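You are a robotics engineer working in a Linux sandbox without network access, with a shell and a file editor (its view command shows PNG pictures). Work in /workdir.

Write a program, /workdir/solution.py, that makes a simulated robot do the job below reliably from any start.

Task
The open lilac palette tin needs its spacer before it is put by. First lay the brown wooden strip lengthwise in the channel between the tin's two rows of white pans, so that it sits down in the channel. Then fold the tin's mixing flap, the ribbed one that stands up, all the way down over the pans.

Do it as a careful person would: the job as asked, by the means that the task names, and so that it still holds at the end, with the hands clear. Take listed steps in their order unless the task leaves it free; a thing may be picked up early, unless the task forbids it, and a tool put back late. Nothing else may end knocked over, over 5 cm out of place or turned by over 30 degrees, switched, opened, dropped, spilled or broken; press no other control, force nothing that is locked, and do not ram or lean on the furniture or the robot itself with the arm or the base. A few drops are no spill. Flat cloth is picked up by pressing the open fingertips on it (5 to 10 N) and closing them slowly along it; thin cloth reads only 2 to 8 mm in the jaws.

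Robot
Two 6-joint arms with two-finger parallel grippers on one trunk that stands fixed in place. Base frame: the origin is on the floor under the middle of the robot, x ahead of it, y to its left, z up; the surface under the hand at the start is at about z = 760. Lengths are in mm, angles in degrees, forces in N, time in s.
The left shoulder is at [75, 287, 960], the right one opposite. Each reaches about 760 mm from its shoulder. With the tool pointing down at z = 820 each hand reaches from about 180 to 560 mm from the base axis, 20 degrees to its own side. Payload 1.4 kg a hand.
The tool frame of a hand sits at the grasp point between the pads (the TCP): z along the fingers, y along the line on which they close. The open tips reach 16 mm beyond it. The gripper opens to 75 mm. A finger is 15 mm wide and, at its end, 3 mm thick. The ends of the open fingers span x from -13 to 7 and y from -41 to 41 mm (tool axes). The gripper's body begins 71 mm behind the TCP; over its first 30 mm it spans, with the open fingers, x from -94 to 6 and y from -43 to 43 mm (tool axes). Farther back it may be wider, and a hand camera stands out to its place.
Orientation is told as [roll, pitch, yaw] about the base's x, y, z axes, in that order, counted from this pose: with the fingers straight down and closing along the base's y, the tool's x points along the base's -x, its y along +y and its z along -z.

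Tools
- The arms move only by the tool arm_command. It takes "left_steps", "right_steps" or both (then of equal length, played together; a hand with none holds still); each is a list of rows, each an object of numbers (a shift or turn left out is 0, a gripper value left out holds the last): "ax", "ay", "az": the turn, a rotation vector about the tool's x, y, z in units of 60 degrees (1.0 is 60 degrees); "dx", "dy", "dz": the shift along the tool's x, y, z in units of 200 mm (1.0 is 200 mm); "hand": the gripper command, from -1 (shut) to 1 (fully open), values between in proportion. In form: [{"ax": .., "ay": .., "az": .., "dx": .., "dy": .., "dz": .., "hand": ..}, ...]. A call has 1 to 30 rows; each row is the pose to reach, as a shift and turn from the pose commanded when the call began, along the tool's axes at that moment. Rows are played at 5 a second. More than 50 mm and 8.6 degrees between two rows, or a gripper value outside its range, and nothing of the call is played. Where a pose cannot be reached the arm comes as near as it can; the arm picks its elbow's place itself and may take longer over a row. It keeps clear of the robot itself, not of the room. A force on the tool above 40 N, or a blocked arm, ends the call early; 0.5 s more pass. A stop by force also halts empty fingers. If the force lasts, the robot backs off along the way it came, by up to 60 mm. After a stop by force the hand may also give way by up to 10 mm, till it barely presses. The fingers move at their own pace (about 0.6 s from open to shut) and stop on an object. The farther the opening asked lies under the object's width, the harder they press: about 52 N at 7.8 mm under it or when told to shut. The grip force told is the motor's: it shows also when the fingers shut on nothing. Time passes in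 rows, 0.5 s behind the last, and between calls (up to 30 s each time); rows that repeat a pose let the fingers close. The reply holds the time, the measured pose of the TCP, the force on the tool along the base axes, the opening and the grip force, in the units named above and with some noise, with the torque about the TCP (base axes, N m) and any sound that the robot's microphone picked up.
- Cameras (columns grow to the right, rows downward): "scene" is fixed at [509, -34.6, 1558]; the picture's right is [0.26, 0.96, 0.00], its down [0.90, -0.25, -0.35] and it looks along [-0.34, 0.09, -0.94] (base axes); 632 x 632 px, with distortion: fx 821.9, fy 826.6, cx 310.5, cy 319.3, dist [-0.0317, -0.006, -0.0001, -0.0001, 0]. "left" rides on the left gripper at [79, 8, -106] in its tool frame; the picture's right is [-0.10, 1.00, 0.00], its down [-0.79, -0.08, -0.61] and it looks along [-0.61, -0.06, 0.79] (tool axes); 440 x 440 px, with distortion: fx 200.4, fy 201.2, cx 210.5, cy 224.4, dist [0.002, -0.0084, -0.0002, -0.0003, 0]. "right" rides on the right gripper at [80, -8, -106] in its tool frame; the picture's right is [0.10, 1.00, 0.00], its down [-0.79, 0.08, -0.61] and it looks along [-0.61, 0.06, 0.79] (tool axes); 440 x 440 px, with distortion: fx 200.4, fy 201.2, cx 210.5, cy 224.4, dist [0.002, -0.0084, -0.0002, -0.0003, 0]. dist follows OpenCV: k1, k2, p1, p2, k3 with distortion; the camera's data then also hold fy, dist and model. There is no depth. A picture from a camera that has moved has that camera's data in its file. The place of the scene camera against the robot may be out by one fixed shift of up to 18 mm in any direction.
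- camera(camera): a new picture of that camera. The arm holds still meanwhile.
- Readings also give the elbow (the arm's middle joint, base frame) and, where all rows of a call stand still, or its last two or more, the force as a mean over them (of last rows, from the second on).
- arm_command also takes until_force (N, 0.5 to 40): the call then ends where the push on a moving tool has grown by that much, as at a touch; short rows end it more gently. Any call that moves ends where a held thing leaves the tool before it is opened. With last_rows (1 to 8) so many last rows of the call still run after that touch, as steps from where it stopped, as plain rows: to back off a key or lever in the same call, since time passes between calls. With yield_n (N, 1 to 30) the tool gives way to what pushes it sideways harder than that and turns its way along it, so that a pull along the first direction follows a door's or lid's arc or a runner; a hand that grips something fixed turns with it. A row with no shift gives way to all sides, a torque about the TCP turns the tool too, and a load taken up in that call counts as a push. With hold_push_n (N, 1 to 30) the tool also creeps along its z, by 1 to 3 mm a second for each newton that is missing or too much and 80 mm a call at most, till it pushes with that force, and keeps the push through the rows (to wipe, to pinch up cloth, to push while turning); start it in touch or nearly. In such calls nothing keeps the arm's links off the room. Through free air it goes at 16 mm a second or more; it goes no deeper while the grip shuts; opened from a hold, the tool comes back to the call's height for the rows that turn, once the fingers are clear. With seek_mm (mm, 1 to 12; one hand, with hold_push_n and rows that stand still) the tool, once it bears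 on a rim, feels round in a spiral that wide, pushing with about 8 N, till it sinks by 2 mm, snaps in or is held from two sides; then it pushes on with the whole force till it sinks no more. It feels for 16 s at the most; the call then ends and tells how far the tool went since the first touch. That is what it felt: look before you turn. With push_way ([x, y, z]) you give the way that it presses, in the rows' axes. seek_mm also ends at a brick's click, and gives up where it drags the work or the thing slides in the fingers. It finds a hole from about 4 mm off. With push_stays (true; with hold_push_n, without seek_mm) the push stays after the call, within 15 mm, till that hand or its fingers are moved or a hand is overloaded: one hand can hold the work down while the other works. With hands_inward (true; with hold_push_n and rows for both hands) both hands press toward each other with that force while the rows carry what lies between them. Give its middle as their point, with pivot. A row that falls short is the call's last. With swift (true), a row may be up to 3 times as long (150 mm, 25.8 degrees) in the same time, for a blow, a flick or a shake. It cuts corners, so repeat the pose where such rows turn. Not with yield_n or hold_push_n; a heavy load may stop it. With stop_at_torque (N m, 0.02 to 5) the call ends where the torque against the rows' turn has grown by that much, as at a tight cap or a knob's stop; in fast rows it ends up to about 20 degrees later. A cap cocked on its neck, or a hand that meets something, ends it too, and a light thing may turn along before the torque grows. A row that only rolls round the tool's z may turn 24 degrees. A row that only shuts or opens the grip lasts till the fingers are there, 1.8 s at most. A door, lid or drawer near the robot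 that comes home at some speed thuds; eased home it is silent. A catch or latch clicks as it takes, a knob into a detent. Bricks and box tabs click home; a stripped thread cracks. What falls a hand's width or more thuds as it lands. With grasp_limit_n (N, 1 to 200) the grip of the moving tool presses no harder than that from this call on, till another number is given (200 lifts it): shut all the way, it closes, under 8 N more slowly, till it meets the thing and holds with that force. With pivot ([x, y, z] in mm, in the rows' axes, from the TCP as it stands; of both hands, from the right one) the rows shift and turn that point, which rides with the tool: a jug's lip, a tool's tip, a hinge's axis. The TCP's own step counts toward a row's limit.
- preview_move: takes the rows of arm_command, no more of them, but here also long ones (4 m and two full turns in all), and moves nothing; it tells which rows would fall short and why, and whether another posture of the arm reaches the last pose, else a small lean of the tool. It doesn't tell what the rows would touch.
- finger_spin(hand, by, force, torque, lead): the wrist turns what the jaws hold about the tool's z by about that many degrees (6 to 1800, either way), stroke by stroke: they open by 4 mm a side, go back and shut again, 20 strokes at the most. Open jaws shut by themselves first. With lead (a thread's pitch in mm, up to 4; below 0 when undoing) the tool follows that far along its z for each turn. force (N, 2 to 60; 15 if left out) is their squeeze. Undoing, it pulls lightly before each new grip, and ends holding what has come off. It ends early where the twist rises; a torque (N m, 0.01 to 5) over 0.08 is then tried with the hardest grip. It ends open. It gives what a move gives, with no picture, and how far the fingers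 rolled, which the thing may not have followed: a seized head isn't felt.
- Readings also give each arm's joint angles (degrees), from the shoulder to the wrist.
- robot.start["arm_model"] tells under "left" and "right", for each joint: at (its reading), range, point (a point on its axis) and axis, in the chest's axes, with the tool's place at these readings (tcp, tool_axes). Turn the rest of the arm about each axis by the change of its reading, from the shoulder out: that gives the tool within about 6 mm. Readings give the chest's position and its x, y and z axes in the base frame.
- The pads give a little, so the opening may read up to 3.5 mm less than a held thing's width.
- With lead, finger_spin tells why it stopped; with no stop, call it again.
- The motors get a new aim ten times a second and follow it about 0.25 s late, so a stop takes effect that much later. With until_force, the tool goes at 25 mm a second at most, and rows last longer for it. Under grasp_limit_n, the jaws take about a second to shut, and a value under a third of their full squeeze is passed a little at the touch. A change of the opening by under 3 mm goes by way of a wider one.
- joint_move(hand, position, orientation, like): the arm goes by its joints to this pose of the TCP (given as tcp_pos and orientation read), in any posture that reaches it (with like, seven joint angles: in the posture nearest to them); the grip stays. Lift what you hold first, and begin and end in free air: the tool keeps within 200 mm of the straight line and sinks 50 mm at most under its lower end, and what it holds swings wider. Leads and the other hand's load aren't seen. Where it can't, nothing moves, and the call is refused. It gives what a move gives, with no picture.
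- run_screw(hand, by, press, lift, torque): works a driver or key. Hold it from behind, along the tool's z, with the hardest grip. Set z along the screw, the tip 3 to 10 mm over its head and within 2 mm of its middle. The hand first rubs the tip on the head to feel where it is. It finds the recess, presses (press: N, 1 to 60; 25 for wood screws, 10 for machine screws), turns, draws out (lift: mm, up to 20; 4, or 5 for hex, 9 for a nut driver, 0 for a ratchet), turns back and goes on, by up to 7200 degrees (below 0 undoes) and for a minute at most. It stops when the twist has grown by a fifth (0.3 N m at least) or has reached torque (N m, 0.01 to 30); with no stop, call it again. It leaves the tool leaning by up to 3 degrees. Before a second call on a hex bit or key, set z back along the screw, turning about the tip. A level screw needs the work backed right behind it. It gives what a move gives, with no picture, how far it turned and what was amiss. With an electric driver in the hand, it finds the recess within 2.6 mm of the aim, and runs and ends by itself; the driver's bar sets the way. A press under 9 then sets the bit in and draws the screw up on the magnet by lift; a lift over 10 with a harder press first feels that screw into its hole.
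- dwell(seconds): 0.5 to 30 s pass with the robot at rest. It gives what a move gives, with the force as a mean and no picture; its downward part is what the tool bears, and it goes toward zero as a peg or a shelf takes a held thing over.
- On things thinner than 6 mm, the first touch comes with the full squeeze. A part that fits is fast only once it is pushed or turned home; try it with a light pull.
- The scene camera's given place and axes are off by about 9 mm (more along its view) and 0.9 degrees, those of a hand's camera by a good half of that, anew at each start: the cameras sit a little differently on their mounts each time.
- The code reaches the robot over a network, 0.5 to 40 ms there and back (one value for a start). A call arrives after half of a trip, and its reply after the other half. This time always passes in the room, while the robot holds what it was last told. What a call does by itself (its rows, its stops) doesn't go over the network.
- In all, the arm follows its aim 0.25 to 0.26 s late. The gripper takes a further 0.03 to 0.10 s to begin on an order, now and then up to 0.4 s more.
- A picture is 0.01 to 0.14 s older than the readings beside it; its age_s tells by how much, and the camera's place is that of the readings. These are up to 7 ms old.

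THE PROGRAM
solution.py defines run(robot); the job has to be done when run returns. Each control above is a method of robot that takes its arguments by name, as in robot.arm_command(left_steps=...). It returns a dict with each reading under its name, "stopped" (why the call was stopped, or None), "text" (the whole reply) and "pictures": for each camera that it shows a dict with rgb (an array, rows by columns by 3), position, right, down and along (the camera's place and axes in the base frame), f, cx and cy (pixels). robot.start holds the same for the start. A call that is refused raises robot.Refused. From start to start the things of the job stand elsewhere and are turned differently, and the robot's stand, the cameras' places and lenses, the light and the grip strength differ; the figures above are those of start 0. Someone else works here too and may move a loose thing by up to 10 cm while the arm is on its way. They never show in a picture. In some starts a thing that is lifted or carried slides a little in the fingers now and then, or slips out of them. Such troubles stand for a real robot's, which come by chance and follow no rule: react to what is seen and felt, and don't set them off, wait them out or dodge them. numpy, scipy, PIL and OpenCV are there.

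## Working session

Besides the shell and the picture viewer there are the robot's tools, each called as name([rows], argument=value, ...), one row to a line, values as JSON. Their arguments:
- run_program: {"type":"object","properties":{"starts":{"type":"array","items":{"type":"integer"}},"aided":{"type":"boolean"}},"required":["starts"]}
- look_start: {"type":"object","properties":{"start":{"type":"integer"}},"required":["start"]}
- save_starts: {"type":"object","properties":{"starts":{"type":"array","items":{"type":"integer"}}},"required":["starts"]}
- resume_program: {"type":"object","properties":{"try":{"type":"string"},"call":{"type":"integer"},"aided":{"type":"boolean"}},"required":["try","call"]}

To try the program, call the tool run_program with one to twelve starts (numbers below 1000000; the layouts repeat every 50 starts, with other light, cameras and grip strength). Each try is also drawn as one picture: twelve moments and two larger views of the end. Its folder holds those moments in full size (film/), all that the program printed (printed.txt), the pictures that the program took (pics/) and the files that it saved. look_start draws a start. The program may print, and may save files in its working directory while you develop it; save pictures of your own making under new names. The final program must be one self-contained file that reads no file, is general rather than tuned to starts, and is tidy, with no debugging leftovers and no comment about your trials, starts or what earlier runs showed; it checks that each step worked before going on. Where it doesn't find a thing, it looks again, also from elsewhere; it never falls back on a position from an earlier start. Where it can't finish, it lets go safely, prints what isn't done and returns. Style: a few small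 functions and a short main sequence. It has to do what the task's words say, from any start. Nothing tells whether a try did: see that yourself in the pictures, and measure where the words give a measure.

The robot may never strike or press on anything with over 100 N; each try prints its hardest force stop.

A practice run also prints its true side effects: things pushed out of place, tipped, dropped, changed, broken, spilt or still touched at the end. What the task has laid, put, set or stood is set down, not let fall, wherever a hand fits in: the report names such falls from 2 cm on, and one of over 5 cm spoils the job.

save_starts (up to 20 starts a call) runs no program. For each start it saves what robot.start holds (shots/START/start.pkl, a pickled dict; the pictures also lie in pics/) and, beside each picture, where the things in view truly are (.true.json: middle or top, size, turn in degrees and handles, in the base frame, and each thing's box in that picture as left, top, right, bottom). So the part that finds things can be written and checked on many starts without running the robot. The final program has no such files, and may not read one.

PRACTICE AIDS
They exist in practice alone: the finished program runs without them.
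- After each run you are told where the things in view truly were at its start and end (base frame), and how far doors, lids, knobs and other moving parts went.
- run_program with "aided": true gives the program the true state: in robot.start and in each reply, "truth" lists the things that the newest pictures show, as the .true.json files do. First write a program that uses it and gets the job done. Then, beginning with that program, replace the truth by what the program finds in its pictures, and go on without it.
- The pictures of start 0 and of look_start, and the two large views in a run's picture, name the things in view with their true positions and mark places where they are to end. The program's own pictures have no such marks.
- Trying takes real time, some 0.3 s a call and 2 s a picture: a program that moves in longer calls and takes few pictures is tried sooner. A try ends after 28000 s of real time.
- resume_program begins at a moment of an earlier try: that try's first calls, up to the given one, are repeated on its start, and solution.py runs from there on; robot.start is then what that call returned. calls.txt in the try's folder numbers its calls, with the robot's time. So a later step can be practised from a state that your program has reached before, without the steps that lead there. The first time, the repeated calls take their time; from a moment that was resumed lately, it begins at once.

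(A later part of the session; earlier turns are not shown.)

View /workdir/tmp/a.png

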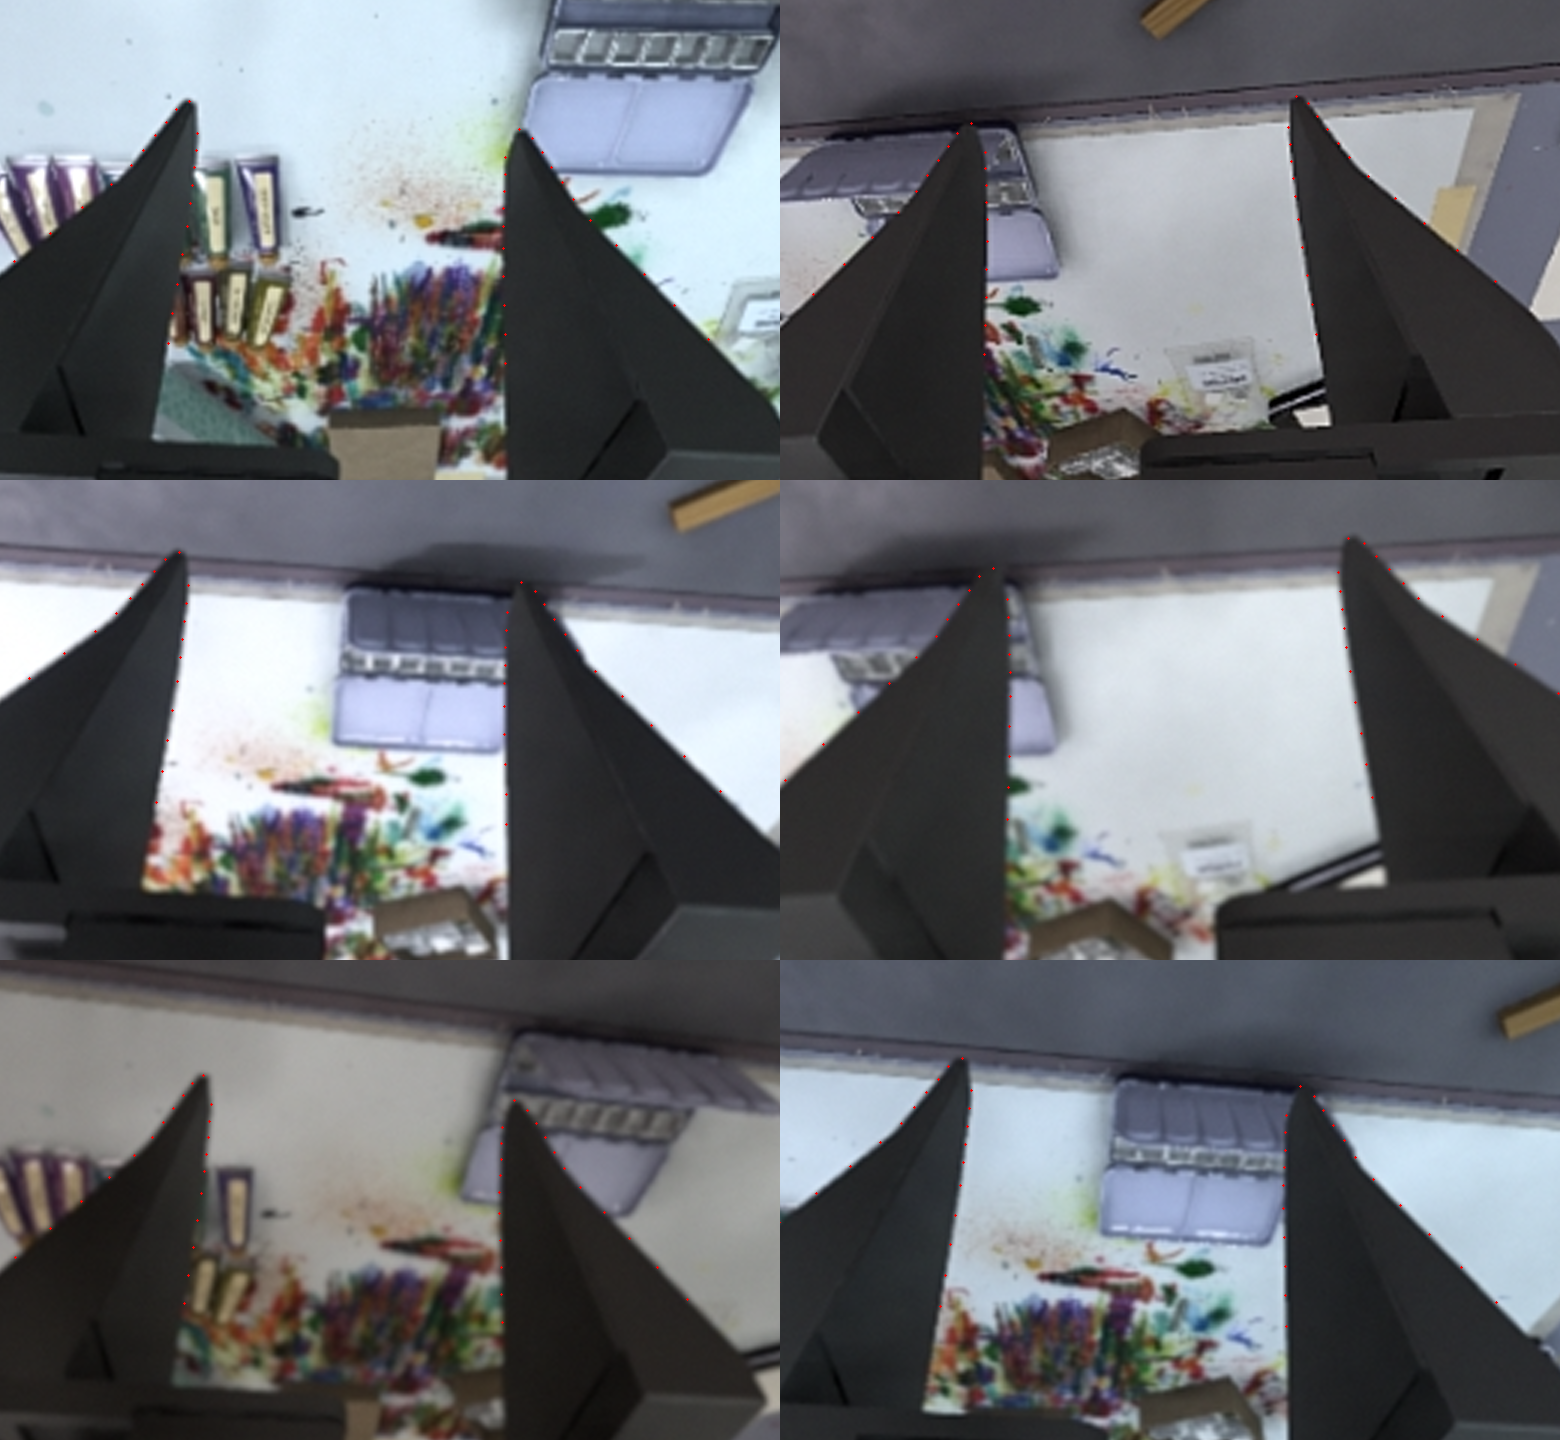

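```bash
cd /workdir; ls; ls src runs; cat src/a_head.py
```

```text
base.py
dev.py
exp1.py
kin.py
mont.py
pics
runs
shots
solution.py
src
start0
summ.py
t1.py
t2.py
t3.py
t4.py
t5.py
t6.py
tmp
v0.py
runs:
003_start0
004_start2
005_start12
005_start2

src:
a_head.py
b_vision.py
c_hand.py
z_debug.py
"""Lay the wooden strip in the palette tin's channel, then fold the mixing flap down.

Lengths are in mm, angles in degrees, and a pose is a 4 x 4 matrix in the base frame.
Tin frame:   origin over the channel's middle, level with the pans' rims; x across the
             channel towards the open lid, y along the channel, z up.
Strip frame: origin in its middle; x along it, y across its broad face, z through it.
Hand frame:  origin between the fingertips' lowest corners; x level towards the hand's
             camera, y along the closing line, z up. The tool leans in it about y.
"""
import itertools

import cv2
import numpy as np
from scipy.ndimage import gaussian_filter1d, map_coordinates
from scipy.optimize import least_squares
from scipy.spatial.transform import Rotation

TABLE_Z = 760.0
TIN_HEIGHT = 15.0
STRIP = np.array([108.0, 15.0, 10.0])
PAN_PITCH = 16.65
HINGE = np.array([-34.0, 0.0, 1.0])
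FLAP_LENGTH = 66.0
FLAP_OPEN = 100.0

TOOL_DOWN = np.diag([-1.0, 1.0, -1.0])
FINGERTIP = np.array([6.5, 0.0, 15.5])
SHAKE = np.array([0.6, 1.0, 0.0, -1.4, 1.2, 1.2, 1.4])


# ---------------------------------------------------------------- geometry

def frame(at=(0, 0, 0), turn=(0, 0, 0)):
    """A pose from a position and either a rotation vector or a rotation matrix."""
    pose = np.eye(4)
    turn = np.array(turn, float)
    pose[:3, :3] = turn if turn.ndim == 2 else Rotation.from_rotvec(turn, degrees=True).as_matrix()
    pose[:3, 3] = at
    return pose


def turn_of(pose):
    return Rotation.from_matrix(pose[:3, :3]).as_rotvec(degrees=True)


def yaw_of(pose):
    return np.degrees(np.arctan2(pose[1, 0], pose[0, 0]))


def upright(pose):
    """The pose with its place and heading, but level."""
    return frame(pose[:3, 3], (0, 0, yaw_of(pose)))


def shifted(pose, by):
    return frame(by) @ pose


def between(a, b):
    return np.linalg.inv(a) @ b


def placed(pose, points):
    return np.asarray(points, float) @ pose[:3, :3].T + pose[:3, 3]


def corners(xs, ys, zs):
    return np.array(list(itertools.product(xs, ys, zs)), float)
```

```bash
cd /workdir; cat src/b_vision.py
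```

```text
# ---------------------------------------------------------------- pictures

def camera_pose(picture):
    axes = np.stack([picture['right'], picture['down'], picture['along']], axis=1)
    return frame(picture['position'], Rotation.from_matrix(axes).as_matrix())


def sample(image, pixels):
    return map_coordinates(image, [pixels[..., 1], pixels[..., 0]], order=1, cval=0.0)


class View:
    """A picture with its camera's pose and the colour maps that the finders work on."""

    def __init__(self, picture, pose=None):
        self.pose = camera_pose(picture) if pose is None else pose
        self.matrix = np.array([[picture['f'], 0, picture['cx']],
                                [0, picture.get('fy', picture['f']), picture['cy']], [0, 0, 1.0]])
        self.dist = np.array(picture.get('dist', np.zeros(5)), float)
        rgb = cv2.GaussianBlur(picture['rgb'].astype(np.float32), (0, 0), 0.6) + 8
        cast = np.median(rgb / rgb[..., 1:2], axis=(0, 1))
        red, green, blue = np.moveaxis(rgb / cast, 2, 0)
        self.dark = -(red + green + blue) / 3
        self.light = np.log(-self.dark)
        self.lilac = np.clip(np.log(blue / green) / 0.13, 0, 1)
        self.brown = np.clip(red - blue, 0, None)
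        self.wood = ((np.log(red / blue) > 0.4) & (np.abs(np.log(red / green) - 0.2) < 0.11))
        self.clear = np.ones(rgb.shape[:2], np.float32)

    def pixels(self, points):
        local = placed(np.linalg.inv(self.pose), points)
        x, y = np.moveaxis(local[..., :2] / np.maximum(local[..., 2:], 1.0), -1, 0)
        k1, k2, p1, p2, k3 = self.dist
        r = np.minimum(x * x + y * y, 3.0)
        bend = 1 + r * (k1 + r * (k2 + r * k3))
        bent = np.stack([x * bend + 2 * p1 * x * y + p2 * (r + 2 * x * x),
                         y * bend + 2 * p2 * x * y + p1 * (r + 2 * y * y)], axis=-1)
        return bent * np.diag(self.matrix)[:2] + self.matrix[:2, 2]

    def rays(self, pixels):
        flat = cv2.undistortPoints(np.reshape(pixels, (-1, 1, 2)).astype(float), self.matrix, self.dist)
        return np.c_[flat[:, 0], np.ones(len(flat))] @ self.pose[:3, :3].T

    def on_level(self, pixels, z):
        """Where the rays through these pixels meet the level plane at height z."""
        rays, eye = self.rays(pixels), self.pose[:3, 3]
        return eye + rays * ((z - eye[2]) / np.minimum(rays[:, 2:], -1e-3))

    def hide(self, points, margin=2):
        """Leave the convex body with these corners out of all measurements."""
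        hull = cv2.convexHull(np.clip(self.pixels(points), -2000, 2000).round().astype(np.int32))
        cv2.fillConvexPoly(self.clear, hull, 0.0)
        cv2.polylines(self.clear, [hull], True, 0.0, 2 * margin + 1)


def find_marks(view, pose, marks, reach):
    """Search across each mark (a bright line, or the outer edge of a colour) for its true place."""
    points, along, outward, kinds = marks
    at = view.pixels(placed(pose, points))
    normal = (view.pixels(placed(pose, points + along)) - at) @ [[0, 1], [-1, 0]]
    side = np.sum(normal * (view.pixels(placed(pose, points + outward)) - at), axis=1, keepdims=True)
    normal *= np.where(side < 0, -1, 1) / (np.linalg.norm(normal, axis=1, keepdims=True) + 1e-9)
    steps = np.arange(-reach - 4, reach + 4.1, 0.25)
    lines = at[:, None] + steps[:, None] * normal[:, None]
    response = np.zeros(lines.shape[:2])
    for kind, image, order, usual in (('line', view.light, 2, 0.003), ('lilac', view.lilac, 1, 0.03),
                                      ('wood', view.brown, 1, 1.0), ('dark', view.dark, 1, 1.0)):
        chosen = kinds == kind
        if chosen.any():
            response[chosen] = -gaussian_filter1d(sample(image, lines[chosen]), 3.2, order=order) / usual
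    response *= sample(view.clear, lines) > 0.99
    peaks = (response >= np.roll(response, 1, 1)) & (response >= np.roll(response, -1, 1))
    merit = np.where(peaks & (np.abs(steps) <= reach), response, 0) * np.exp(-0.5 * (steps / reach) ** 2)
    best = merit.argmax(axis=1)
    strength = np.clip(response[np.arange(len(at)), best], 0, 1) * (merit.max(axis=1) > 0)
    seen = sample(view.clear, at) > 0.99
    return at + steps[best, None] * normal, normal, strength * seen, seen


def fit_pose(views, guess, marks_of, spread, reaches):
    """Fit a model's marks to pictures; spread says how far (mm, degrees) the guess may be out.

    Returns the pose and the share of the marks in sight that were found where it puts them.
    """
    change, share = np.zeros(6), 0.0
    pose_of = lambda x: guess @ frame(x[:3], x[3:])
    for reach in reaches:
        found = []
        for view in views:
            marks = marks_of(view, pose_of(change), reach)
            found.append((view, marks[0], *find_marks(view, pose_of(change), marks, reach)))
        misses = lambda x: np.concatenate([np.sum((view.pixels(placed(pose_of(x), points)) - at) * normal, axis=1)
                                           for view, points, at, normal, _, _ in found])
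        strength, seen = (np.concatenate([entry[i] for entry in found]) for i in (4, 5))
        scale = 0.25 * reach

        def residuals(x):
            miss = misses(x)
            return np.r_[strength * miss / np.sqrt(1 + np.abs(miss / scale) ** 1.5), x / spread]
        change = least_squares(residuals, change, max_nfev=15).x
        share = np.sum((np.abs(misses(change)) < 1.0) & (strength > 0.4)) / max(seen.sum(), 0.35 * len(seen))
    return pose_of(change), share


def as_marks(rows):
    return tuple(np.array(column) for column in zip(*rows))


# ---------------------------------------------------------------- the tin

def tin_marks(view, pose, reach):
    """The lid's outline and the rows' edges for a wide search; the white rims for a narrow one."""
    x, y = np.eye(3)[:2]
    eye = placed(np.linalg.inv(pose), view.pose[:3, 3])
    outline = [((108.0, v, 0), y, x) for v in range(-48, 49, 8)]
    outline += [((u, 63.5 * s, 0), x, s * y) for u in range(48, 97, 6) for s in (-1, 1)]
    rows = [(at, along, out, 'lilac') for at, along, out in outline if reach > 4 or (eye - at) @ out < 0]
    rows += [(at - out, along, out, 'line') for at, along, out in outline if reach <= 4 and (eye - at) @ out > 0]
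    for s in (-1, 1):
        if reach > 4:
            rows += [((28.0 * s, v, 0), y, -s * x, 'lilac') for v in range(-50, 51, 10)]
            rows += [((9.0 * s, v, 0), y, s * x, 'lilac') for v in range(-50, 51, 10)]
            continue
        rows += [((u * s, PAN_PITCH * k + v, 0), y, x, 'line')
                 for k in range(-3, 4) for v in (-4, 0, 4) for u in (9.5, 27.5)]
        rows += [((u * s, np.clip(PAN_PITCH * (k - 3.5), -57.4, 57.4), 0), x, y, 'line')
                 for k in range(8) for u in (14, 18.5, 23)]
        rows += [((u, 61.3 * s, 0), x, y, 'line') for u in range(-20, 21, 8) if eye[1] * s > 0]
    return as_marks(rows)


def spot_tin(view, yaws):
    """Search the table for the tin's pattern of lilac lid, channel and rims between white rows."""
    cell, middle = 2.5, np.array([430.0, 0.0, TABLE_Z + TIN_HEIGHT])
    u, v = np.meshgrid(np.arange(-32.5, 120.1, cell), np.arange(-75, 75.1, cell))
    pans = (np.abs(np.abs(u) - 18.5) < 10) & (np.abs(v) < 59)
    pattern = cv2.GaussianBlur(((u < 108) & (np.abs(v) < 63) & ~pans).astype(np.float32), (0, 0), 1)
    span = np.arange(-400, 400, cell)
    grid = np.stack([*np.meshgrid(span, span), np.zeros((len(span),) * 2)], axis=-1)
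    lilac = cv2.GaussianBlur(view.lilac * view.clear, (0, 0), 1)
    best = (-1.0, None)
    for yaw in yaws:
        table = frame(middle, (0, 0, yaw))
        plan = cv2.remap(lilac, view.pixels(placed(table, grid)).astype(np.float32), None, cv2.INTER_LINEAR)
        match = cv2.matchTemplate(plan, pattern - pattern.mean(), cv2.TM_CCORR)
        _, score, _, (column, row) = cv2.minMaxLoc(match)
        if score > best[0]:
            best = (score, table @ frame((span[column] - u[0, 0], span[row] - v[0, 0], 0)))
    return best[1]


def fit_tin(view, guess, rough):
    if rough:
        return fit_pose([view], guess, tin_marks, np.array([20, 20, 12, 4, 4, 10.0]), (10, 6, 4, 3, 2, 1.5))
    return fit_pose([view], guess, tin_marks, np.array([6, 6, 6, 1.5, 1.5, 3.0]), (6, 4, 3, 2, 1.5))


# ---------------------------------------------------------------- the strip

def strip_marks(view, pose, reach):
    """Points on those edges of the strip that make its outline in this view."""
    half, axes, rows = STRIP / 2, np.eye(3), []
    eye = placed(np.linalg.inv(pose), view.pose[:3, 3])
    for k, count in enumerate((26, 7, 4)):
        i, j = (k + 1) % 3, (k + 2) % 3
        for a, b in itertools.product((-1, 1), repeat=2):
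            if (a * eye[i] > half[i]) != (b * eye[j] > half[j]):
                out = a * axes[i] + b * axes[j]
                rows += [(out * half + t * axes[k], axes[k], out * half * 0.1, 'wood')
                         for t in np.linspace(2.5 - half[k], half[k] - 2.5, count)]
    return as_marks(rows)


def spot_strip(view):
    """Level poses of the wood-coloured patches that have about the strip's size, likeliest first."""
    mask = cv2.morphologyEx(view.wood.astype(np.uint8), cv2.MORPH_OPEN, np.ones((2, 2), np.uint8))
    patches = []
    for contour in cv2.findContours(mask, cv2.RETR_EXTERNAL, cv2.CHAIN_APPROX_NONE)[0]:
        if cv2.contourArea(contour) < 120:
            continue
        points = view.on_level(contour, TABLE_Z + 0.7 * STRIP[2])[:, :2]
        (x, y), (length, width), yaw = cv2.minAreaRect(points.astype(np.float32))
        if width > length:
            length, width, yaw = width, length, yaw + 90
        if 75 < length < 165 and 8 < width < 45 and 180 < x < 680 and abs(y) < 480:
            patches.append((abs(length - 112), frame((x, y, TABLE_Z + STRIP[2] / 2), (0, 0, yaw))))
    return [pose for _, pose in sorted(patches, key=lambda patch: patch[0])]


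def fit_strip(views, guess, spread=(15, 15, 10, 2, 2, 10)):
    return fit_pose(views, guess, strip_marks, np.array(spread, float), (14, 8, 5, 3, 2, 1.5))
```

```bash
cd /workdir; cat src/c_hand.py; cat src/z_debug.py; cat exp1.py; cat dev.py; cat kin.py; cat t6.py
```

```text
# ---------------------------------------------------------------- the hands

def tool_in_hand(lean):
    """The tool's pose in the hand frame when it leans this far towards its camera."""
    axes = frame(turn=(0, lean, 0)) @ frame(turn=np.diag([1.0, -1.0, -1.0]))
    return axes @ frame(-FINGERTIP)


def hand_parts(opening):
    """Corners of the two fingers and of the gripper's body, in the tool frame."""
    fingers = [np.r_[corners((-3, 7), (opening / 2, opening / 2 + 3), (16,)),
                     corners((-80, 7), (opening / 2, opening / 2 + 30), (-54, -66))] * (1, s, 1) for s in (-1, 1)]
    return fingers + [corners((-94, 7), (-50, 50), (-64, -130))]


class Hand:
    """One arm, steered in poses that are corrected by what its camera has shown."""

    def __init__(self, robot, side):
        self.robot, self.side = robot, side
        self.model = robot.start['arm_model'][side]
        self.chest = frame(robot.start['chest position'], np.transpose(robot.start['chest axes']))
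        self.slant = np.eye(3)
        self.read(robot.start)
        self.aim = self.pose
        self.told_mount = between(self.pose, camera_pose(robot.start['pictures'][side]))
        self.mount = self.told_mount

    def read(self, reply):
        told = Rotation.from_euler('xyz', reply[self.side + '_orientation'], degrees=True).as_matrix()
        self.pose = frame(reply[self.side + '_tcp_pos'], self.slant @ told @ TOOL_DOWN)
        self.joints = np.array(reply[self.side + '_joint angles'])
        self.opening = reply[self.side + '_grip_width']

    def tool_at(self, joints):
        pose = np.eye(4)
        for angle, axis, point in zip(joints - self.model['at'], self.model['axis'], self.model['point']):
            pose = pose @ frame(point, angle * np.array(axis)) @ frame(np.negative(point))
        return self.chest @ pose @ frame(self.model['tcp'], np.transpose(self.model['tool_axes']))

    def play(self, poses, opening=None, **options):
        """Run through the poses at five a second; False if the arm stopped or fell short."""
        rows = []
        for pose in poses:
            shift = (self.slant.T @ self.aim[:3, :3]).T @ (pose[:3, 3] - self.aim[:3, 3])
            values = np.r_[shift / 200, turn_of(between(self.aim, pose)) / 60]
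            rows.append(dict(zip(('dx', 'dy', 'dz', 'ax', 'ay', 'az'), values.tolist())))
            if opening is not None:
                rows[-1]['hand'] = opening / 37.5 - 1
        reply = self.robot.arm_command(**{self.side + '_steps': rows}, **options)
        self.read(reply)
        done = not reply['stopped'] and 'out of reach' not in reply['text']
        self.aim = poses[-1] if done else self.pose
        return done

    def move(self, *poses, opening=None, step=30.0, turn_step=7.0):
        """Go through the poses on straight lines, step mm a row at the most."""
        rows, last = [], self.aim
        for pose in poses:
            shift, turn = pose[:3, 3] - last[:3, 3], turn_of(between(last, pose))
            count = int(max(np.linalg.norm(shift) / step, np.linalg.norm(turn) / turn_step)) + 1
            rows += [shifted(last, shift * t) @ frame(turn=turn * t) for t in np.arange(1, count + 1) / count]
            last = pose
        return all(self.play(rows[i:i + 20], opening) for i in range(0, len(rows), 20))

    def shake(self, size):
        """A small turn of all joints, as a step in the tool frame."""
        return between(self.tool_at(self.joints), self.tool_at(self.joints + size * SHAKE))

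    def settle(self, pose, size=1.0):
        """Come to the pose with a fading shake, so that the joints' friction leaves no offset."""
        sizes = size * np.linspace(1, 0, 11) * (-1) ** np.arange(11)
        done = self.play([pose @ self.shake(s) for s in sizes])
        self.aim = self.pose
        return done

    def grip(self, opening):
        self.play([self.aim] * 2, opening)

    def look(self):
        picture = self.robot.camera(camera=self.side)['pictures'][self.side]
        told = camera_pose(picture) @ np.linalg.inv(self.told_mount)
        self.pose = frame(told[:3, 3], self.slant @ told[:3, :3])
        view = View(picture, self.pose @ self.mount)
        for part in hand_parts(self.opening):
            view.hide(placed(self.pose, part))
        return view



# ---- development only
import pickle as _pk
np.set_printoptions(precision=1, suppress=True, linewidth=200)
_LOG = []
class _Spy:
    def __init__(s, robot):
        s._r = robot; s.start = robot.start; s.Refused = robot.Refused
        _LOG.append(('start', {}, robot.start, None))
    def __getattr__(s, name):
        f = getattr(s._r, name)
        def call(**kw):
            r = f(**kw)
            _LOG.append((name, kw, r, None))
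            if name != 'camera':
                side = 'left' if 'left_steps' in kw or kw.get('hand') == 'left' else 'right'
                extra = [l for l in r['text'].split('\n') if not l.startswith(('left_', 'right_', 'chest', 'time_s', 'left joints', 'right joints'))]
                print('   [%d]' % (len(_LOG) - 1), side, r['time_s'], r[side + '_tcp_pos'], r[side + '_orientation'], 'F', r[side + '_force'], 'w', r[side + '_grip_width'], r['stopped'] or '', extra or '')
            else:
                print('   [%d] picture' % (len(_LOG) - 1), kw['camera'], [(t['centre'], t['yaw'], t['tilt']) for t in r.get('truth', []) if t['name'] == 'wooden strip'])
            return r
        return call
_look = Hand.look
def _look2(self):
    v = _look(self)
    _LOG[-1] = _LOG[-1][:3] + (dict(pose=self.pose, cam=v.pose, opening=self.opening, slant=self.slant, clear=v.clear.astype(np.uint8)),)
    return v
Hand.look = _look2
_run = run
def run(robot):
    try:
        _run(_Spy(robot))
    finally:
        _pk.dump(_LOG, open('log.pkl', 'wb'))
def run(robot):
    T={t['name']:t for t in robot.start['truth']}
    tin=frame(np.array(T['pan rack channel']['top'])+[-.5,0,10])
    S=frame(T['wooden strip']['centre'],(0,0,T['wooden strip']['yaw']))
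    L=Hand(robot,'left'); A=Hand(robot,'right')
    A.move(frame((330,-280,900),(0,0,-90))@tool_in_hand(20))
    L.move(frame((380,170,880),(0,0,150))@tool_in_hand(15)); L.look()
    robot.camera(camera='scene')
    yaw=(yaw_of(S)-45)%180+45
    g=frame(S[:3,3]+[0,0,-2],(0,0,yaw))@tool_in_hand(0)
    L.move(shifted(g,(0,0,60)),opening=50); L.settle(shifted(g,(0,0,50))); v=L.look()
    s,q=fit_strip([v],spot_strip(v)[0]); print(s[:3,3],turn_of(s),q)
    g=frame(s[:3,3]+[0,0,-2],(0,0,(yaw_of(s)-45)%180+45))@tool_in_hand(0)
    L.move(shifted(g,(0,0,12)),step=15); L.settle(g); L.look(); L.grip(0); L.look()
    L.move(shifted(g,(0,0,25)),step=10); L.look()
    st=tin@frame((-115,20,-12),(0,0,90))@tool_in_hand(0)
    L.move(shifted(st,(0,0,25))); L.look(); L.move(shifted(st,(0,0,4)),step=8); L.settle(st); L.look(); L.grip(40); L.move(shifted(st,(0,0,60))); L.look()
    L.move(frame((330,280,900),(0,0,90))@tool_in_hand(20))
    A.move(tin@frame((70,-60,110),(0,0,-90))@tool_in_hand(20),opening=75); v=A.look()
    A.move(tin@frame((0,-40,90),(0,0,-90))@tool_in_hand(20)); v=A.look()
    A.move(tin@frame((-115,-10,90),(0,0,-90))@tool_in_hand(20),opening=40); A.look()
    A.settle(tin@frame((-115,0,35),(0,0,-90))@tool_in_hand(20)); v=A.look()
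    s,q=fit_strip([v],spot_strip(v)[0]); print(s[:3,3],turn_of(s),q)
    g=frame(s[:3,3],(0,0,(yaw_of(s)+180)%180-180))@frame((15,0,0))@tool_in_hand(20)
    A.move(shifted(g,(0,0,10)),step=15); A.settle(g); A.look(); A.grip(0); A.look()
    A.move(shifted(g,(0,0,35)),step=10); A.look()
    H=lambda x,y,z: tin@frame((x,y,z),(0,0,-90))@tool_in_hand(20)
    A.move(H(-115,-150,28),H(0,-150,28)); A.look(); A.move(H(0,-15,25)); A.settle(H(0,-15,20)); A.look()
    for k in range(3): A.settle(H(0,-15,20)); A.look()
    A.settle(H(1,-15,20)); A.look();A.settle(H(-1,-15,20)); A.look(); A.settle(H(0,-15,17)); A.look()
import pickle, json, sys, time, glob
import numpy as np, cv2
np.set_printoptions(precision=2,suppress=True,linewidth=220)
exec(''.join(open(f).read() for f in sorted(glob.glob('/workdir/src/[a-y]_*.py'))))
def truth(s):
    T={}
    for c in ['scene','left','right']:
        for t in json.load(open(f'/workdir/shots/{s}/pics/000_{c}.true.json'))['things']: T.setdefault(t['name'],t)
    return T
def draw(pic,view,items,S=3,crop=None):
    im=cv2.resize(np.ascontiguousarray(pic['rgb'][...,::-1]),None,fx=S,fy=S,interpolation=cv2.INTER_CUBIC)
    cl=cv2.resize(view.clear,None,fx=S,fy=S)
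    im[cl<0.5,0]=np.clip(im[cl<0.5,0].astype(int)+50,0,255)
    for pose,mk,col in items:
        if pose is None: continue
        for u in view.pixels(placed(pose,mk(view,pose,1.5)[0])): cv2.circle(im,tuple(np.round((u+.5)*S-.5).astype(int).tolist()),1,col,-1)
    if crop: im=im[crop[1]*S:crop[3]*S,crop[0]*S:crop[2]*S]
    return im
def sheet(ims,cols,out='/workdir/tmp/a.png'):
    ims=list(ims)
    while len(ims)%cols: ims.append(np.zeros_like(ims[0]))
    cv2.imwrite(out,np.vstack([np.hstack(ims[i:i+cols]) for i in range(0,len(ims),cols)]))
import pickle, numpy as np
from scipy.spatial.transform import Rotation as Rot
from scipy.optimize import least_squares
DOWN = np.diag([-1.0, 1.0, -1.0])
st=pickle.load(open('shots/0/start.pkl','rb'))
def fk(m,q):
    R=np.eye(3); t=np.zeros(3)
    for i in range(7):
        a=np.array(m['axis'][i]); 
        if not a.any(): continue
        r=Rot.from_rotvec(a/np.linalg.norm(a)*np.radians(q[i]-m['at'][i])).as_matrix(); p=np.array(m['point'][i])
        t=t+R@(p-r@p); R=R@r
    return R@np.array(m['tcp'])+t+[0,0,959.9], R@np.array(m['tool_axes']).T
def ik(side,p,R):
    m=st['arm_model'][side]; idx=[0,1,3,4,5,6]
    def f(x):
        q=np.zeros(7); q[idx]=x; a,b=fk(m,q)
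        return np.r_[a-p, 200*Rot.from_matrix(R.T@b).as_rotvec()]
    lo=np.array(m['range'])[idx,0].copy(); hi=np.array(m['range'])[idx,1]; lo[2]=14
    r=least_squares(f,[30,40,80,60,90,0],bounds=(lo,hi))
    return r.x, np.linalg.norm(r.fun)
def pose(yaw,tilt):
    return Rot.from_euler('z',yaw,degrees=True).as_matrix()@DOWN@Rot.from_euler('y',-tilt,degrees=True).as_matrix()
if __name__=='__main__':
    np.set_printoptions(precision=0,suppress=True)
    print(pose(90,20).round(2))
    for tin in [(409,-105),(409,-5),(459,-55),(459,-5),(509,-105),(509,-55),(509,-5)]:
        for tilt,off in [(0,0),(15,0),(20,0),(20,20),(25,0),(25,20),(30,20)]:
            q,e=ik('right',np.array([tin[0],tin[1]-off,790.]),pose(90,tilt))
            q2,e2=ik('right',np.array([tin[0],tin[1]-off,850.]),pose(90,tilt))
            print(tin,tilt,off,q,round(e,1),'|',q2,round(e2,1))
from dev import *
views=[]
for s in range(40):
    d=pickle.load(open(f'shots/{s}/start.pkl','rb'))
    for side in ('left','right'):
        p=d['pictures'][side]
        tool=frame(d[side+'_tcp_pos'],Rotation.from_euler('xyz',d[side+'_orientation'],degrees=True).as_matrix()@TOOL_DOWN)
        views.append((p,View(p,between(tool,camera_pose(p)))))
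outer=np.array([(7,2,11),(7,6.6,-14),(7,20.5,-47)],float)
inner=np.array([(-6,0,15),(-19,0,0),(-35,0,-24)],float)
tip=np.array([5,1,16.])
def build(th):
    o=outer.copy(); i=inner.copy(); t=tip.copy()
    o[:,1]+=th[:3]; o[:,0]+=th[3:6]; i[:,0]+=th[6:9]; i[:,1]+=th[9:12]; t[0]+=th[12]
    rows=[]; X,Y,Z=np.eye(3)
    for s in(-1,1):
        for line,out in ((o,1),(i,-1)):
            pts=(line+[0,37.5,0])*[1,s,1]
            for a,b in zip(pts,pts[1:]):
                rows+=[(a+(b-a)*u,(b-a)/np.linalg.norm(b-a),s*out*Y,'dark') for u in np.arange(.1,1,.2)]
        rows+=[((t+[0,37.5,0])*[1,s,1],Y,Z,'dark')]*3
    return as_marks(rows),o,i,t
def coarse(v,m):
    sh=corners(*[np.arange(-12,12.1,2)]*3)[:,None]
    d=sample(v.light,v.pixels(m[0]+m[2]*1.5+sh))-sample(v.light,v.pixels(m[0]-m[2]*1.5+sh))
    return frame(sh[np.clip(d,-.3,.3).mean(1).argmax(),0])
th=np.zeros(13)
for it in range(5):
    m=build(th)[0]; poses=[];Q=[];F=[]
    for p,v in views:
        g,q=fit_pose([v],coarse(v,m),lambda *a:m,np.array([5,5,5,.4,.4,.4]),(5,3,2,1.5)); poses.append(np.r_[g[:3,3],turn_of(g)]);Q.append(q)
        F.append(find_marks(v,g,m,2))
    poses=np.array(poses); print(it,poses.mean(0),poses.std(0),np.percentile(Q,[0,10,50]))
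    def res(x):
        P=build(x[:13])[0][0]; X=x[13:].reshape(-1,6); r=[]
        for (p,v),y,(at,nr,st,_) in zip(views,X,F):
            e=np.sum((v.pixels(placed(frame(y[:3],y[3:]),P))-at)*nr,1); r+=[st*e/np.sqrt(1+(e/.5)**2)/.4,y/[3,3,3,.3,.3,.3]]
        return np.concatenate(r+[x[:13]/4])
    from scipy.sparse import lil_matrix
    n=len(m[0])+6; sp=lil_matrix((80*n+13,13+480)); sp[:,:13]=1
    for k in range(80): sp[k*n:(k+1)*n,13+6*k:19+6*k]=1
    r=least_squares(res,np.r_[th,poses.ravel()],jac_sparsity=sp,x_scale='jac',max_nfev=40); th=r.x[:13]
    print(*build(th)[1:],r.cost)
print(np.abs(poses).max(0))
o=np.argsort(Q)[:6]
sheet([draw(*views[k],[(frame(poses[k,:3],poses[k,3:]),lambda *a:m,(0,0,255))],3,(90,170,350,330)) for k in o],2)
```

```bash
cd /workdir; cat shots/0/pics/000_scene.true.json | head -c 4000; echo; ls runs/005_start2 runs/005_start2/pics runs/004_start2 runs/004_start2/pics; nproc; free -g
```

```text
{"time_s": 0.0, "things": [{"name": "wooden strip", "centre": [343.0, 111.0, 766.0], "size": [108.0, 15.0, 10.0], "yaw": -154.0, "tilt": 0, "foot_top_z": [760.0, 771.0], "box": [366, 369, 452, 461]}, {"name": "pan rack channel", "top": [409.0, -55.0, 765.0], "size": [116.0, 16.0], "yaw": -90.0}, {"name": "mixing flap", "centre": [369.0, -55.0, 809.0], "handles": [[363.0, -55.0, 839.0]], "moves": "turns", "axis": [0.0, -1.0, 0.0], "pivot": [375.0, -55.0, 776.0], "now": 100.0, "shut_open": [0.0, 184.0], "box": [189, 448, 312, 503]}, {"name": "pan rack spring tab", "centre": [380.0, -105.0, 769.0], "moves": "turns", "axis": [0.0, -1.0, 0.0], "pivot": [379.0, -105.0, 765.0], "now": -1.3, "shut_open": [-5.0, 12.0], "box": [194, 504, 210, 510]}, {"name": "pan rack spring tab", "centre": [380.0, -88.0, 769.0], "moves": "turns", "axis": [0.0, -1.0, 0.0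], "pivot": [379.0, -88.0, 765.0], "now": -1.3, "shut_open": [-5.0, 12.0], "box": [211, 500, 227, 505]}, {"name": "half pan", "centre": [390.0, -105.0, 770.0], "size": [16.0, 19.0, 10.0], "yaw": -90.0, "tilt": 0, "foot_top_z": [765.0, 775.0], "box": [194, 506, 214, 530]}, {"name": "pan rack spring tab", "centre": [380.0, -72.0, 769.0], "moves": "turns", "axis": [0.0, -1.0, 0.0], "pivot": [379.0, -72.0, 765.0], "now": -1.3, "shut_open": [-5.0, 12.0], "box": [228, 495, 244, 500]}, {"name": "half pan", "centre": [390.0, -88.0, 770.0], "size": [16.0, 19.0, 10.0], "yaw": -90.0, "tilt": 0, "foot_top_z": [765.0, 775.0], "box": [211, 502, 232, 525]}, {"name": "half pan", "centre": [390.0, -72.0, 770.0], "size": [16.0, 19.0, 10.0], "yaw": -90.0, "tilt": 0, "foot_top_z": [765.0, 775.0], "box": [228, 497, 249, 521]}, {"name": "pan rack spring tab", "centre": [380.0, -55.0, 769.0], "moves": "turns", "axis": [0.0, -1.0, 0.0], "pivot": [379.0, -55.0, 765.0], "now": -1.3, "shut_open": [-5.0, 12.0], "box": [246, 490, 261, 496]}, {"name": "half pan", "centre": [390.0, -55.0, 770.0], "size": [16.0, 19.0, 10.0], "yaw": -90.0, "tilt": 0, "foot_top_z": [765.0, 775.0], "box": [246, 492, 266, 516]}, {"name": "pan rack spring tab", "centre": [380.0, -38.0, 769.0], "moves": "turns", "axis": [0.0, -1.0, 0.0], "pivot": [379.0, -38.0, 765.0], "now": -1.3, "shut_open": [-5.0, 12.0], "box": [263, 486, 278, 491]}, {"name": "half pan", "centre": [390.0, -38.0, 770.0], "size": [16.0, 19.0, 10.0], "yaw": -90.0, "tilt": 0, "foot_top_z": [765.0, 775.0], "box": [263, 488, 283, 512]}, {"name": "half pan", "centre": [427.0, -105.0, 770.0], "size": [16.0, 19.0, 10.0], "yaw": -90.0, "tilt": 0, "foot_top_z": [765.0, 775.0], "box": [202, 545, 223, 569]}, {"name": "pan rack spring tab", "centre": [380.0, -22.0, 769.0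], "moves": "turns", "axis": [0.0, -1.0, 0.0], "pivot": [379.0, -22.0, 765.0], "now": -1.3, "shut_open": [-5.0, 12.0], "box": [280, 481, 295, 487]}, {"name": "half pan", "centre": [427.0, -88.0, 770.0], "size": [16.0, 19.0, 10.0], "yaw": -90.0, "tilt": 0, "foot_top_z": [765.0, 775.0], "box": [219, 540, 240, 564]}]}
runs/004_start2:
calls.txt
film
film.png
log.pkl
pics
printed.txt
solution.py

runs/004_start2/pics:
000_left.json
000_left.png
000_right.json
000_right.png
000_scene.json
000_scene.png
006_left.json
006_left.png
008_left.json
008_left.png
013_right.json
013_right.png
015_right.json
015_right.png
018_right.json
018_right.png
021_right.json
021_right.png
024_right.json
024_right.png
028_right.json
028_right.png
031_right.json
031_right.png
034_right.json
034_right.png
038_right.json
038_right.png
041_right.json
041_right.png
044_right.json
044_right.png
048_right.json
048_right.png
050_right.json
050_right.png
053_right.json
053_right.png
055_right.json
055_right.png
058_right.json
058_right.png
070_right.json
070_right.png
081_right.json
081_right.png
083_right.json
083_right.png
085_right.json
085_right.png
088_right.json
088_right.png

runs/005_start2:
calls.txt
film
film.png
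log.pkl
pics
printed.txt
solution.py

runs/005_start2/pics:
000_left.json
000_left.png
000_right.json
000_right.png
000_scene.json
000_scene.png
003_left.json
003_left.png
004_scene.json
004_scene.png
007_left.json
007_left.png
011_left.json
011_left.png
013_left.json
013_left.png
016_left.json
016_left.png
018_left.json
018_left.png
022_left.json
022_left.png
025_left.json
025_left.png
029_right.json
029_right.png
031_right.json
031_right.png
033_right.json
033_right.png
2
               total        used        free      shared  buff/cache   available
Mem:               3           0           3           0           0           3
Swap:              0           0           0
```

View /workdir/start0/pics/000_scene.png

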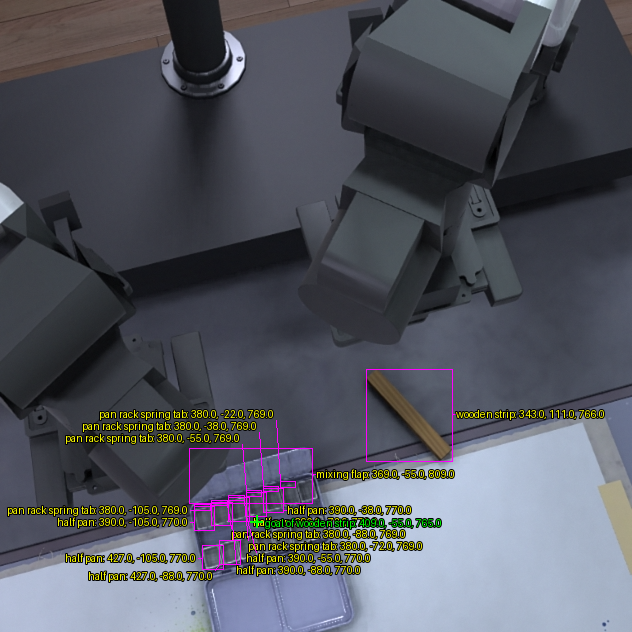

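```bash
cd /workdir; cat mont.py; python3 mont.py tmp/a.png 1 4 runs/005_start2/pics/0{03,07,11,13,16,18,22,25}_left.png runs/005_start2/pics/0{29,31,33}_right.png; python3 mont.py tmp/b.png 1 4 runs/004_start2/pics/0{13,15,18,21,24,28,31,34,38,41,44,48,50,53,58,88}_right.png; cat runs/005_start2/printed.txt | head -80
```

```text
import sys, cv2, numpy as np
out=sys.argv[1]; sc=float(sys.argv[2]); cols=int(sys.argv[3]); fs=sys.argv[4:]
crop=None
if fs[0].startswith('crop='):
    crop=list(map(int,fs[0][5:].split(','))); fs=fs[1:]
ims=[]
for f in fs:
    i=cv2.imread(f)
    if crop: i=i[crop[1]:crop[3],crop[0]:crop[2]]
    i=cv2.resize(i,None,fx=sc,fy=sc,interpolation=cv2.INTER_CUBIC if sc>1 else cv2.INTER_AREA)
    if ims and i.shape!=ims[0].shape: i=cv2.resize(i,ims[0].shape[1::-1],interpolation=cv2.INTER_AREA)
    cv2.putText(i,'/'.join(f.split('/')[-3:]).replace('pics/','')[-34:],(4,14),0,0.45,(0,255,255),1)
    ims.append(i)
while len(ims)%cols: ims.append(np.zeros_like(ims[0]))
cv2.imwrite(out,np.vstack([np.hstack(ims[i:i+cols]) for i in range(0,len(ims),cols)]))
   [1] right 3.4 [331.7, -280.1, 920.5] [-0.7, -19.5, 90.1] F [-1.0, 0.5, 1.7] w 75.0  
   [2] left 5.0 [382.2, 169.8, 894.4] [0.1, -14.2, -29.6] F [1.2, -0.6, -0.3] w 75.2  
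   [3] picture left [([322.0, 123.0, 765.0], -19.0, 0)]
   [4] picture scene [([322.0, 123.0, 765.0], -19.0, 0)]
   [5] left 6.5 [328.4, 121.4, 839.6] [0.0, -0.3, -19.1] F [-1.8, 1.7, -0.4] w 49.9  
   [6] left 9.2 [327.2, 121.2, 828.4] [0.1, 0.1, -19.3] F [-2.3, 1.7, 0.4] w 49.9  
   [7] picture left [([322.0, 123.0, 765.0], -19.0, 0)]
[319.1 120.4 762.2] [  0.3  -0.3 161.7] 1.0
   [8] left 10.6 [328.6, 117.8, 791.7] [-0.1, -0.9, -18.4] F [1.1, -1.6, 1.1] w 49.9  
   [9] left 13.4 [326.9, 117.4, 777.4] [-0.2, -0.4, -18.0] F [0.2, 0.1, 0.9] w 49.9  
   [10] picture left [([322.0, 123.0, 765.0], -19.0, 0)]
   [11] left 14.8 [327.0, 117.7, 777.4] [-0.3, -0.3, -17.9] F [0.3, -0.2, 1.2] w 14.3  
   [12] picture left [([321.0, 119.0, 765.0], -18.0, 0)]
   [13] left 16.1 [321.5, 120.6, 793.5] [0.0, 1.1, -18.3] F [0.4, 0.4, -2.6] w 14.3  
   [14] picture left [([316.0, 123.0, 781.0], -18.0, 1)]
   [15] left 18.9 [343.4, -39.7, 805.1] [-0.1, -0.3, -89.7] F [-4.7, 6.2, -0.2] w 14.2  
   [16] picture left [([345.0, -34.0, 794.0], -90.0, 3)]
   [17] left 20.1 [345.2, -42.8, 787.0] [0.1, -0.6, -89.7] F [0.3, 0.6, 1.6] w 14.2  
   [18] left 22.9 [342.7, -41.9, 779.2] [-0.1, 0.0, -89.9] F [0.1, -0.1, 2.0] w 14.2  
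   [19] picture left [([343.0, -37.0, 768.0], -90.0, 3)]
   [20] left 24.1 [342.7, -41.2, 779.0] [-0.2, 0.0, -89.9] F [-1.6, 1.8, 0.9] w 40.1  
   [21] left 25.1 [341.2, -38.3, 827.5] [-0.9, 1.0, -90.2] F [0.4, -0.9, -2.6] w 40.1  
   [22] picture left [([343.0, -36.0, 765.0], -90.0, 0)]
   [23] left 28.1 [329.5, 280.4, 911.3] [-0.8, -19.1, -89.6] F [-0.2, -0.5, -1.8] w 40.1  
   [24] right 30.4 [528.2, -114.1, 904.8] [-0.4, -20.4, 90.2] F [-12.2, -4.2, -3.5] w 75.0  
   [25] picture right [([343.0, -36.0, 765.0], -90.0, 0)]
   [26] right 31.7 [457.7, -93.5, 876.8] [0.9, -20.0, 89.9] F [10.1, 3.7, -0.2] w 75.0  
   [27] picture right [([343.0, -36.0, 765.0], -90.0, 0)]
   [28] right 33.1 [343.8, -63.4, 879.8] [0.5, -19.8, 90.0] F [5.7, 3.8, 0.2] w 40.0  
   [29] picture right [([343.0, -36.0, 765.0], -90.0, 0)]
Traceback (most recent call last):
  File "solution.py", line 413, in run
    _run(_Spy(robot))
    ~~~~^^^^^^^^^^^^^
  File "solution.py", line 372, in run
    A.settle(tin@frame((-115,0,35),(0,0,-90))@tool_in_hand(20)); v=A.look()
    ~~~~~~~~^^^^^^^^^^^^^^^^^^^^^^^^^^^^^^^^^^^^^^^^^^^^^^^^^^^
  File "solution.py", line 335, in settle
    done = self.play([pose @ self.shake(s) for s in sizes])
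  File "solution.py", line 312, in play
    reply = self.robot.arm_command(**{self.side + '_steps': rows}, **options)
  File "solution.py", line 394, in call
    r = f(**kw)
Refused: row 1 steps farther than a row can; nothing moved
```

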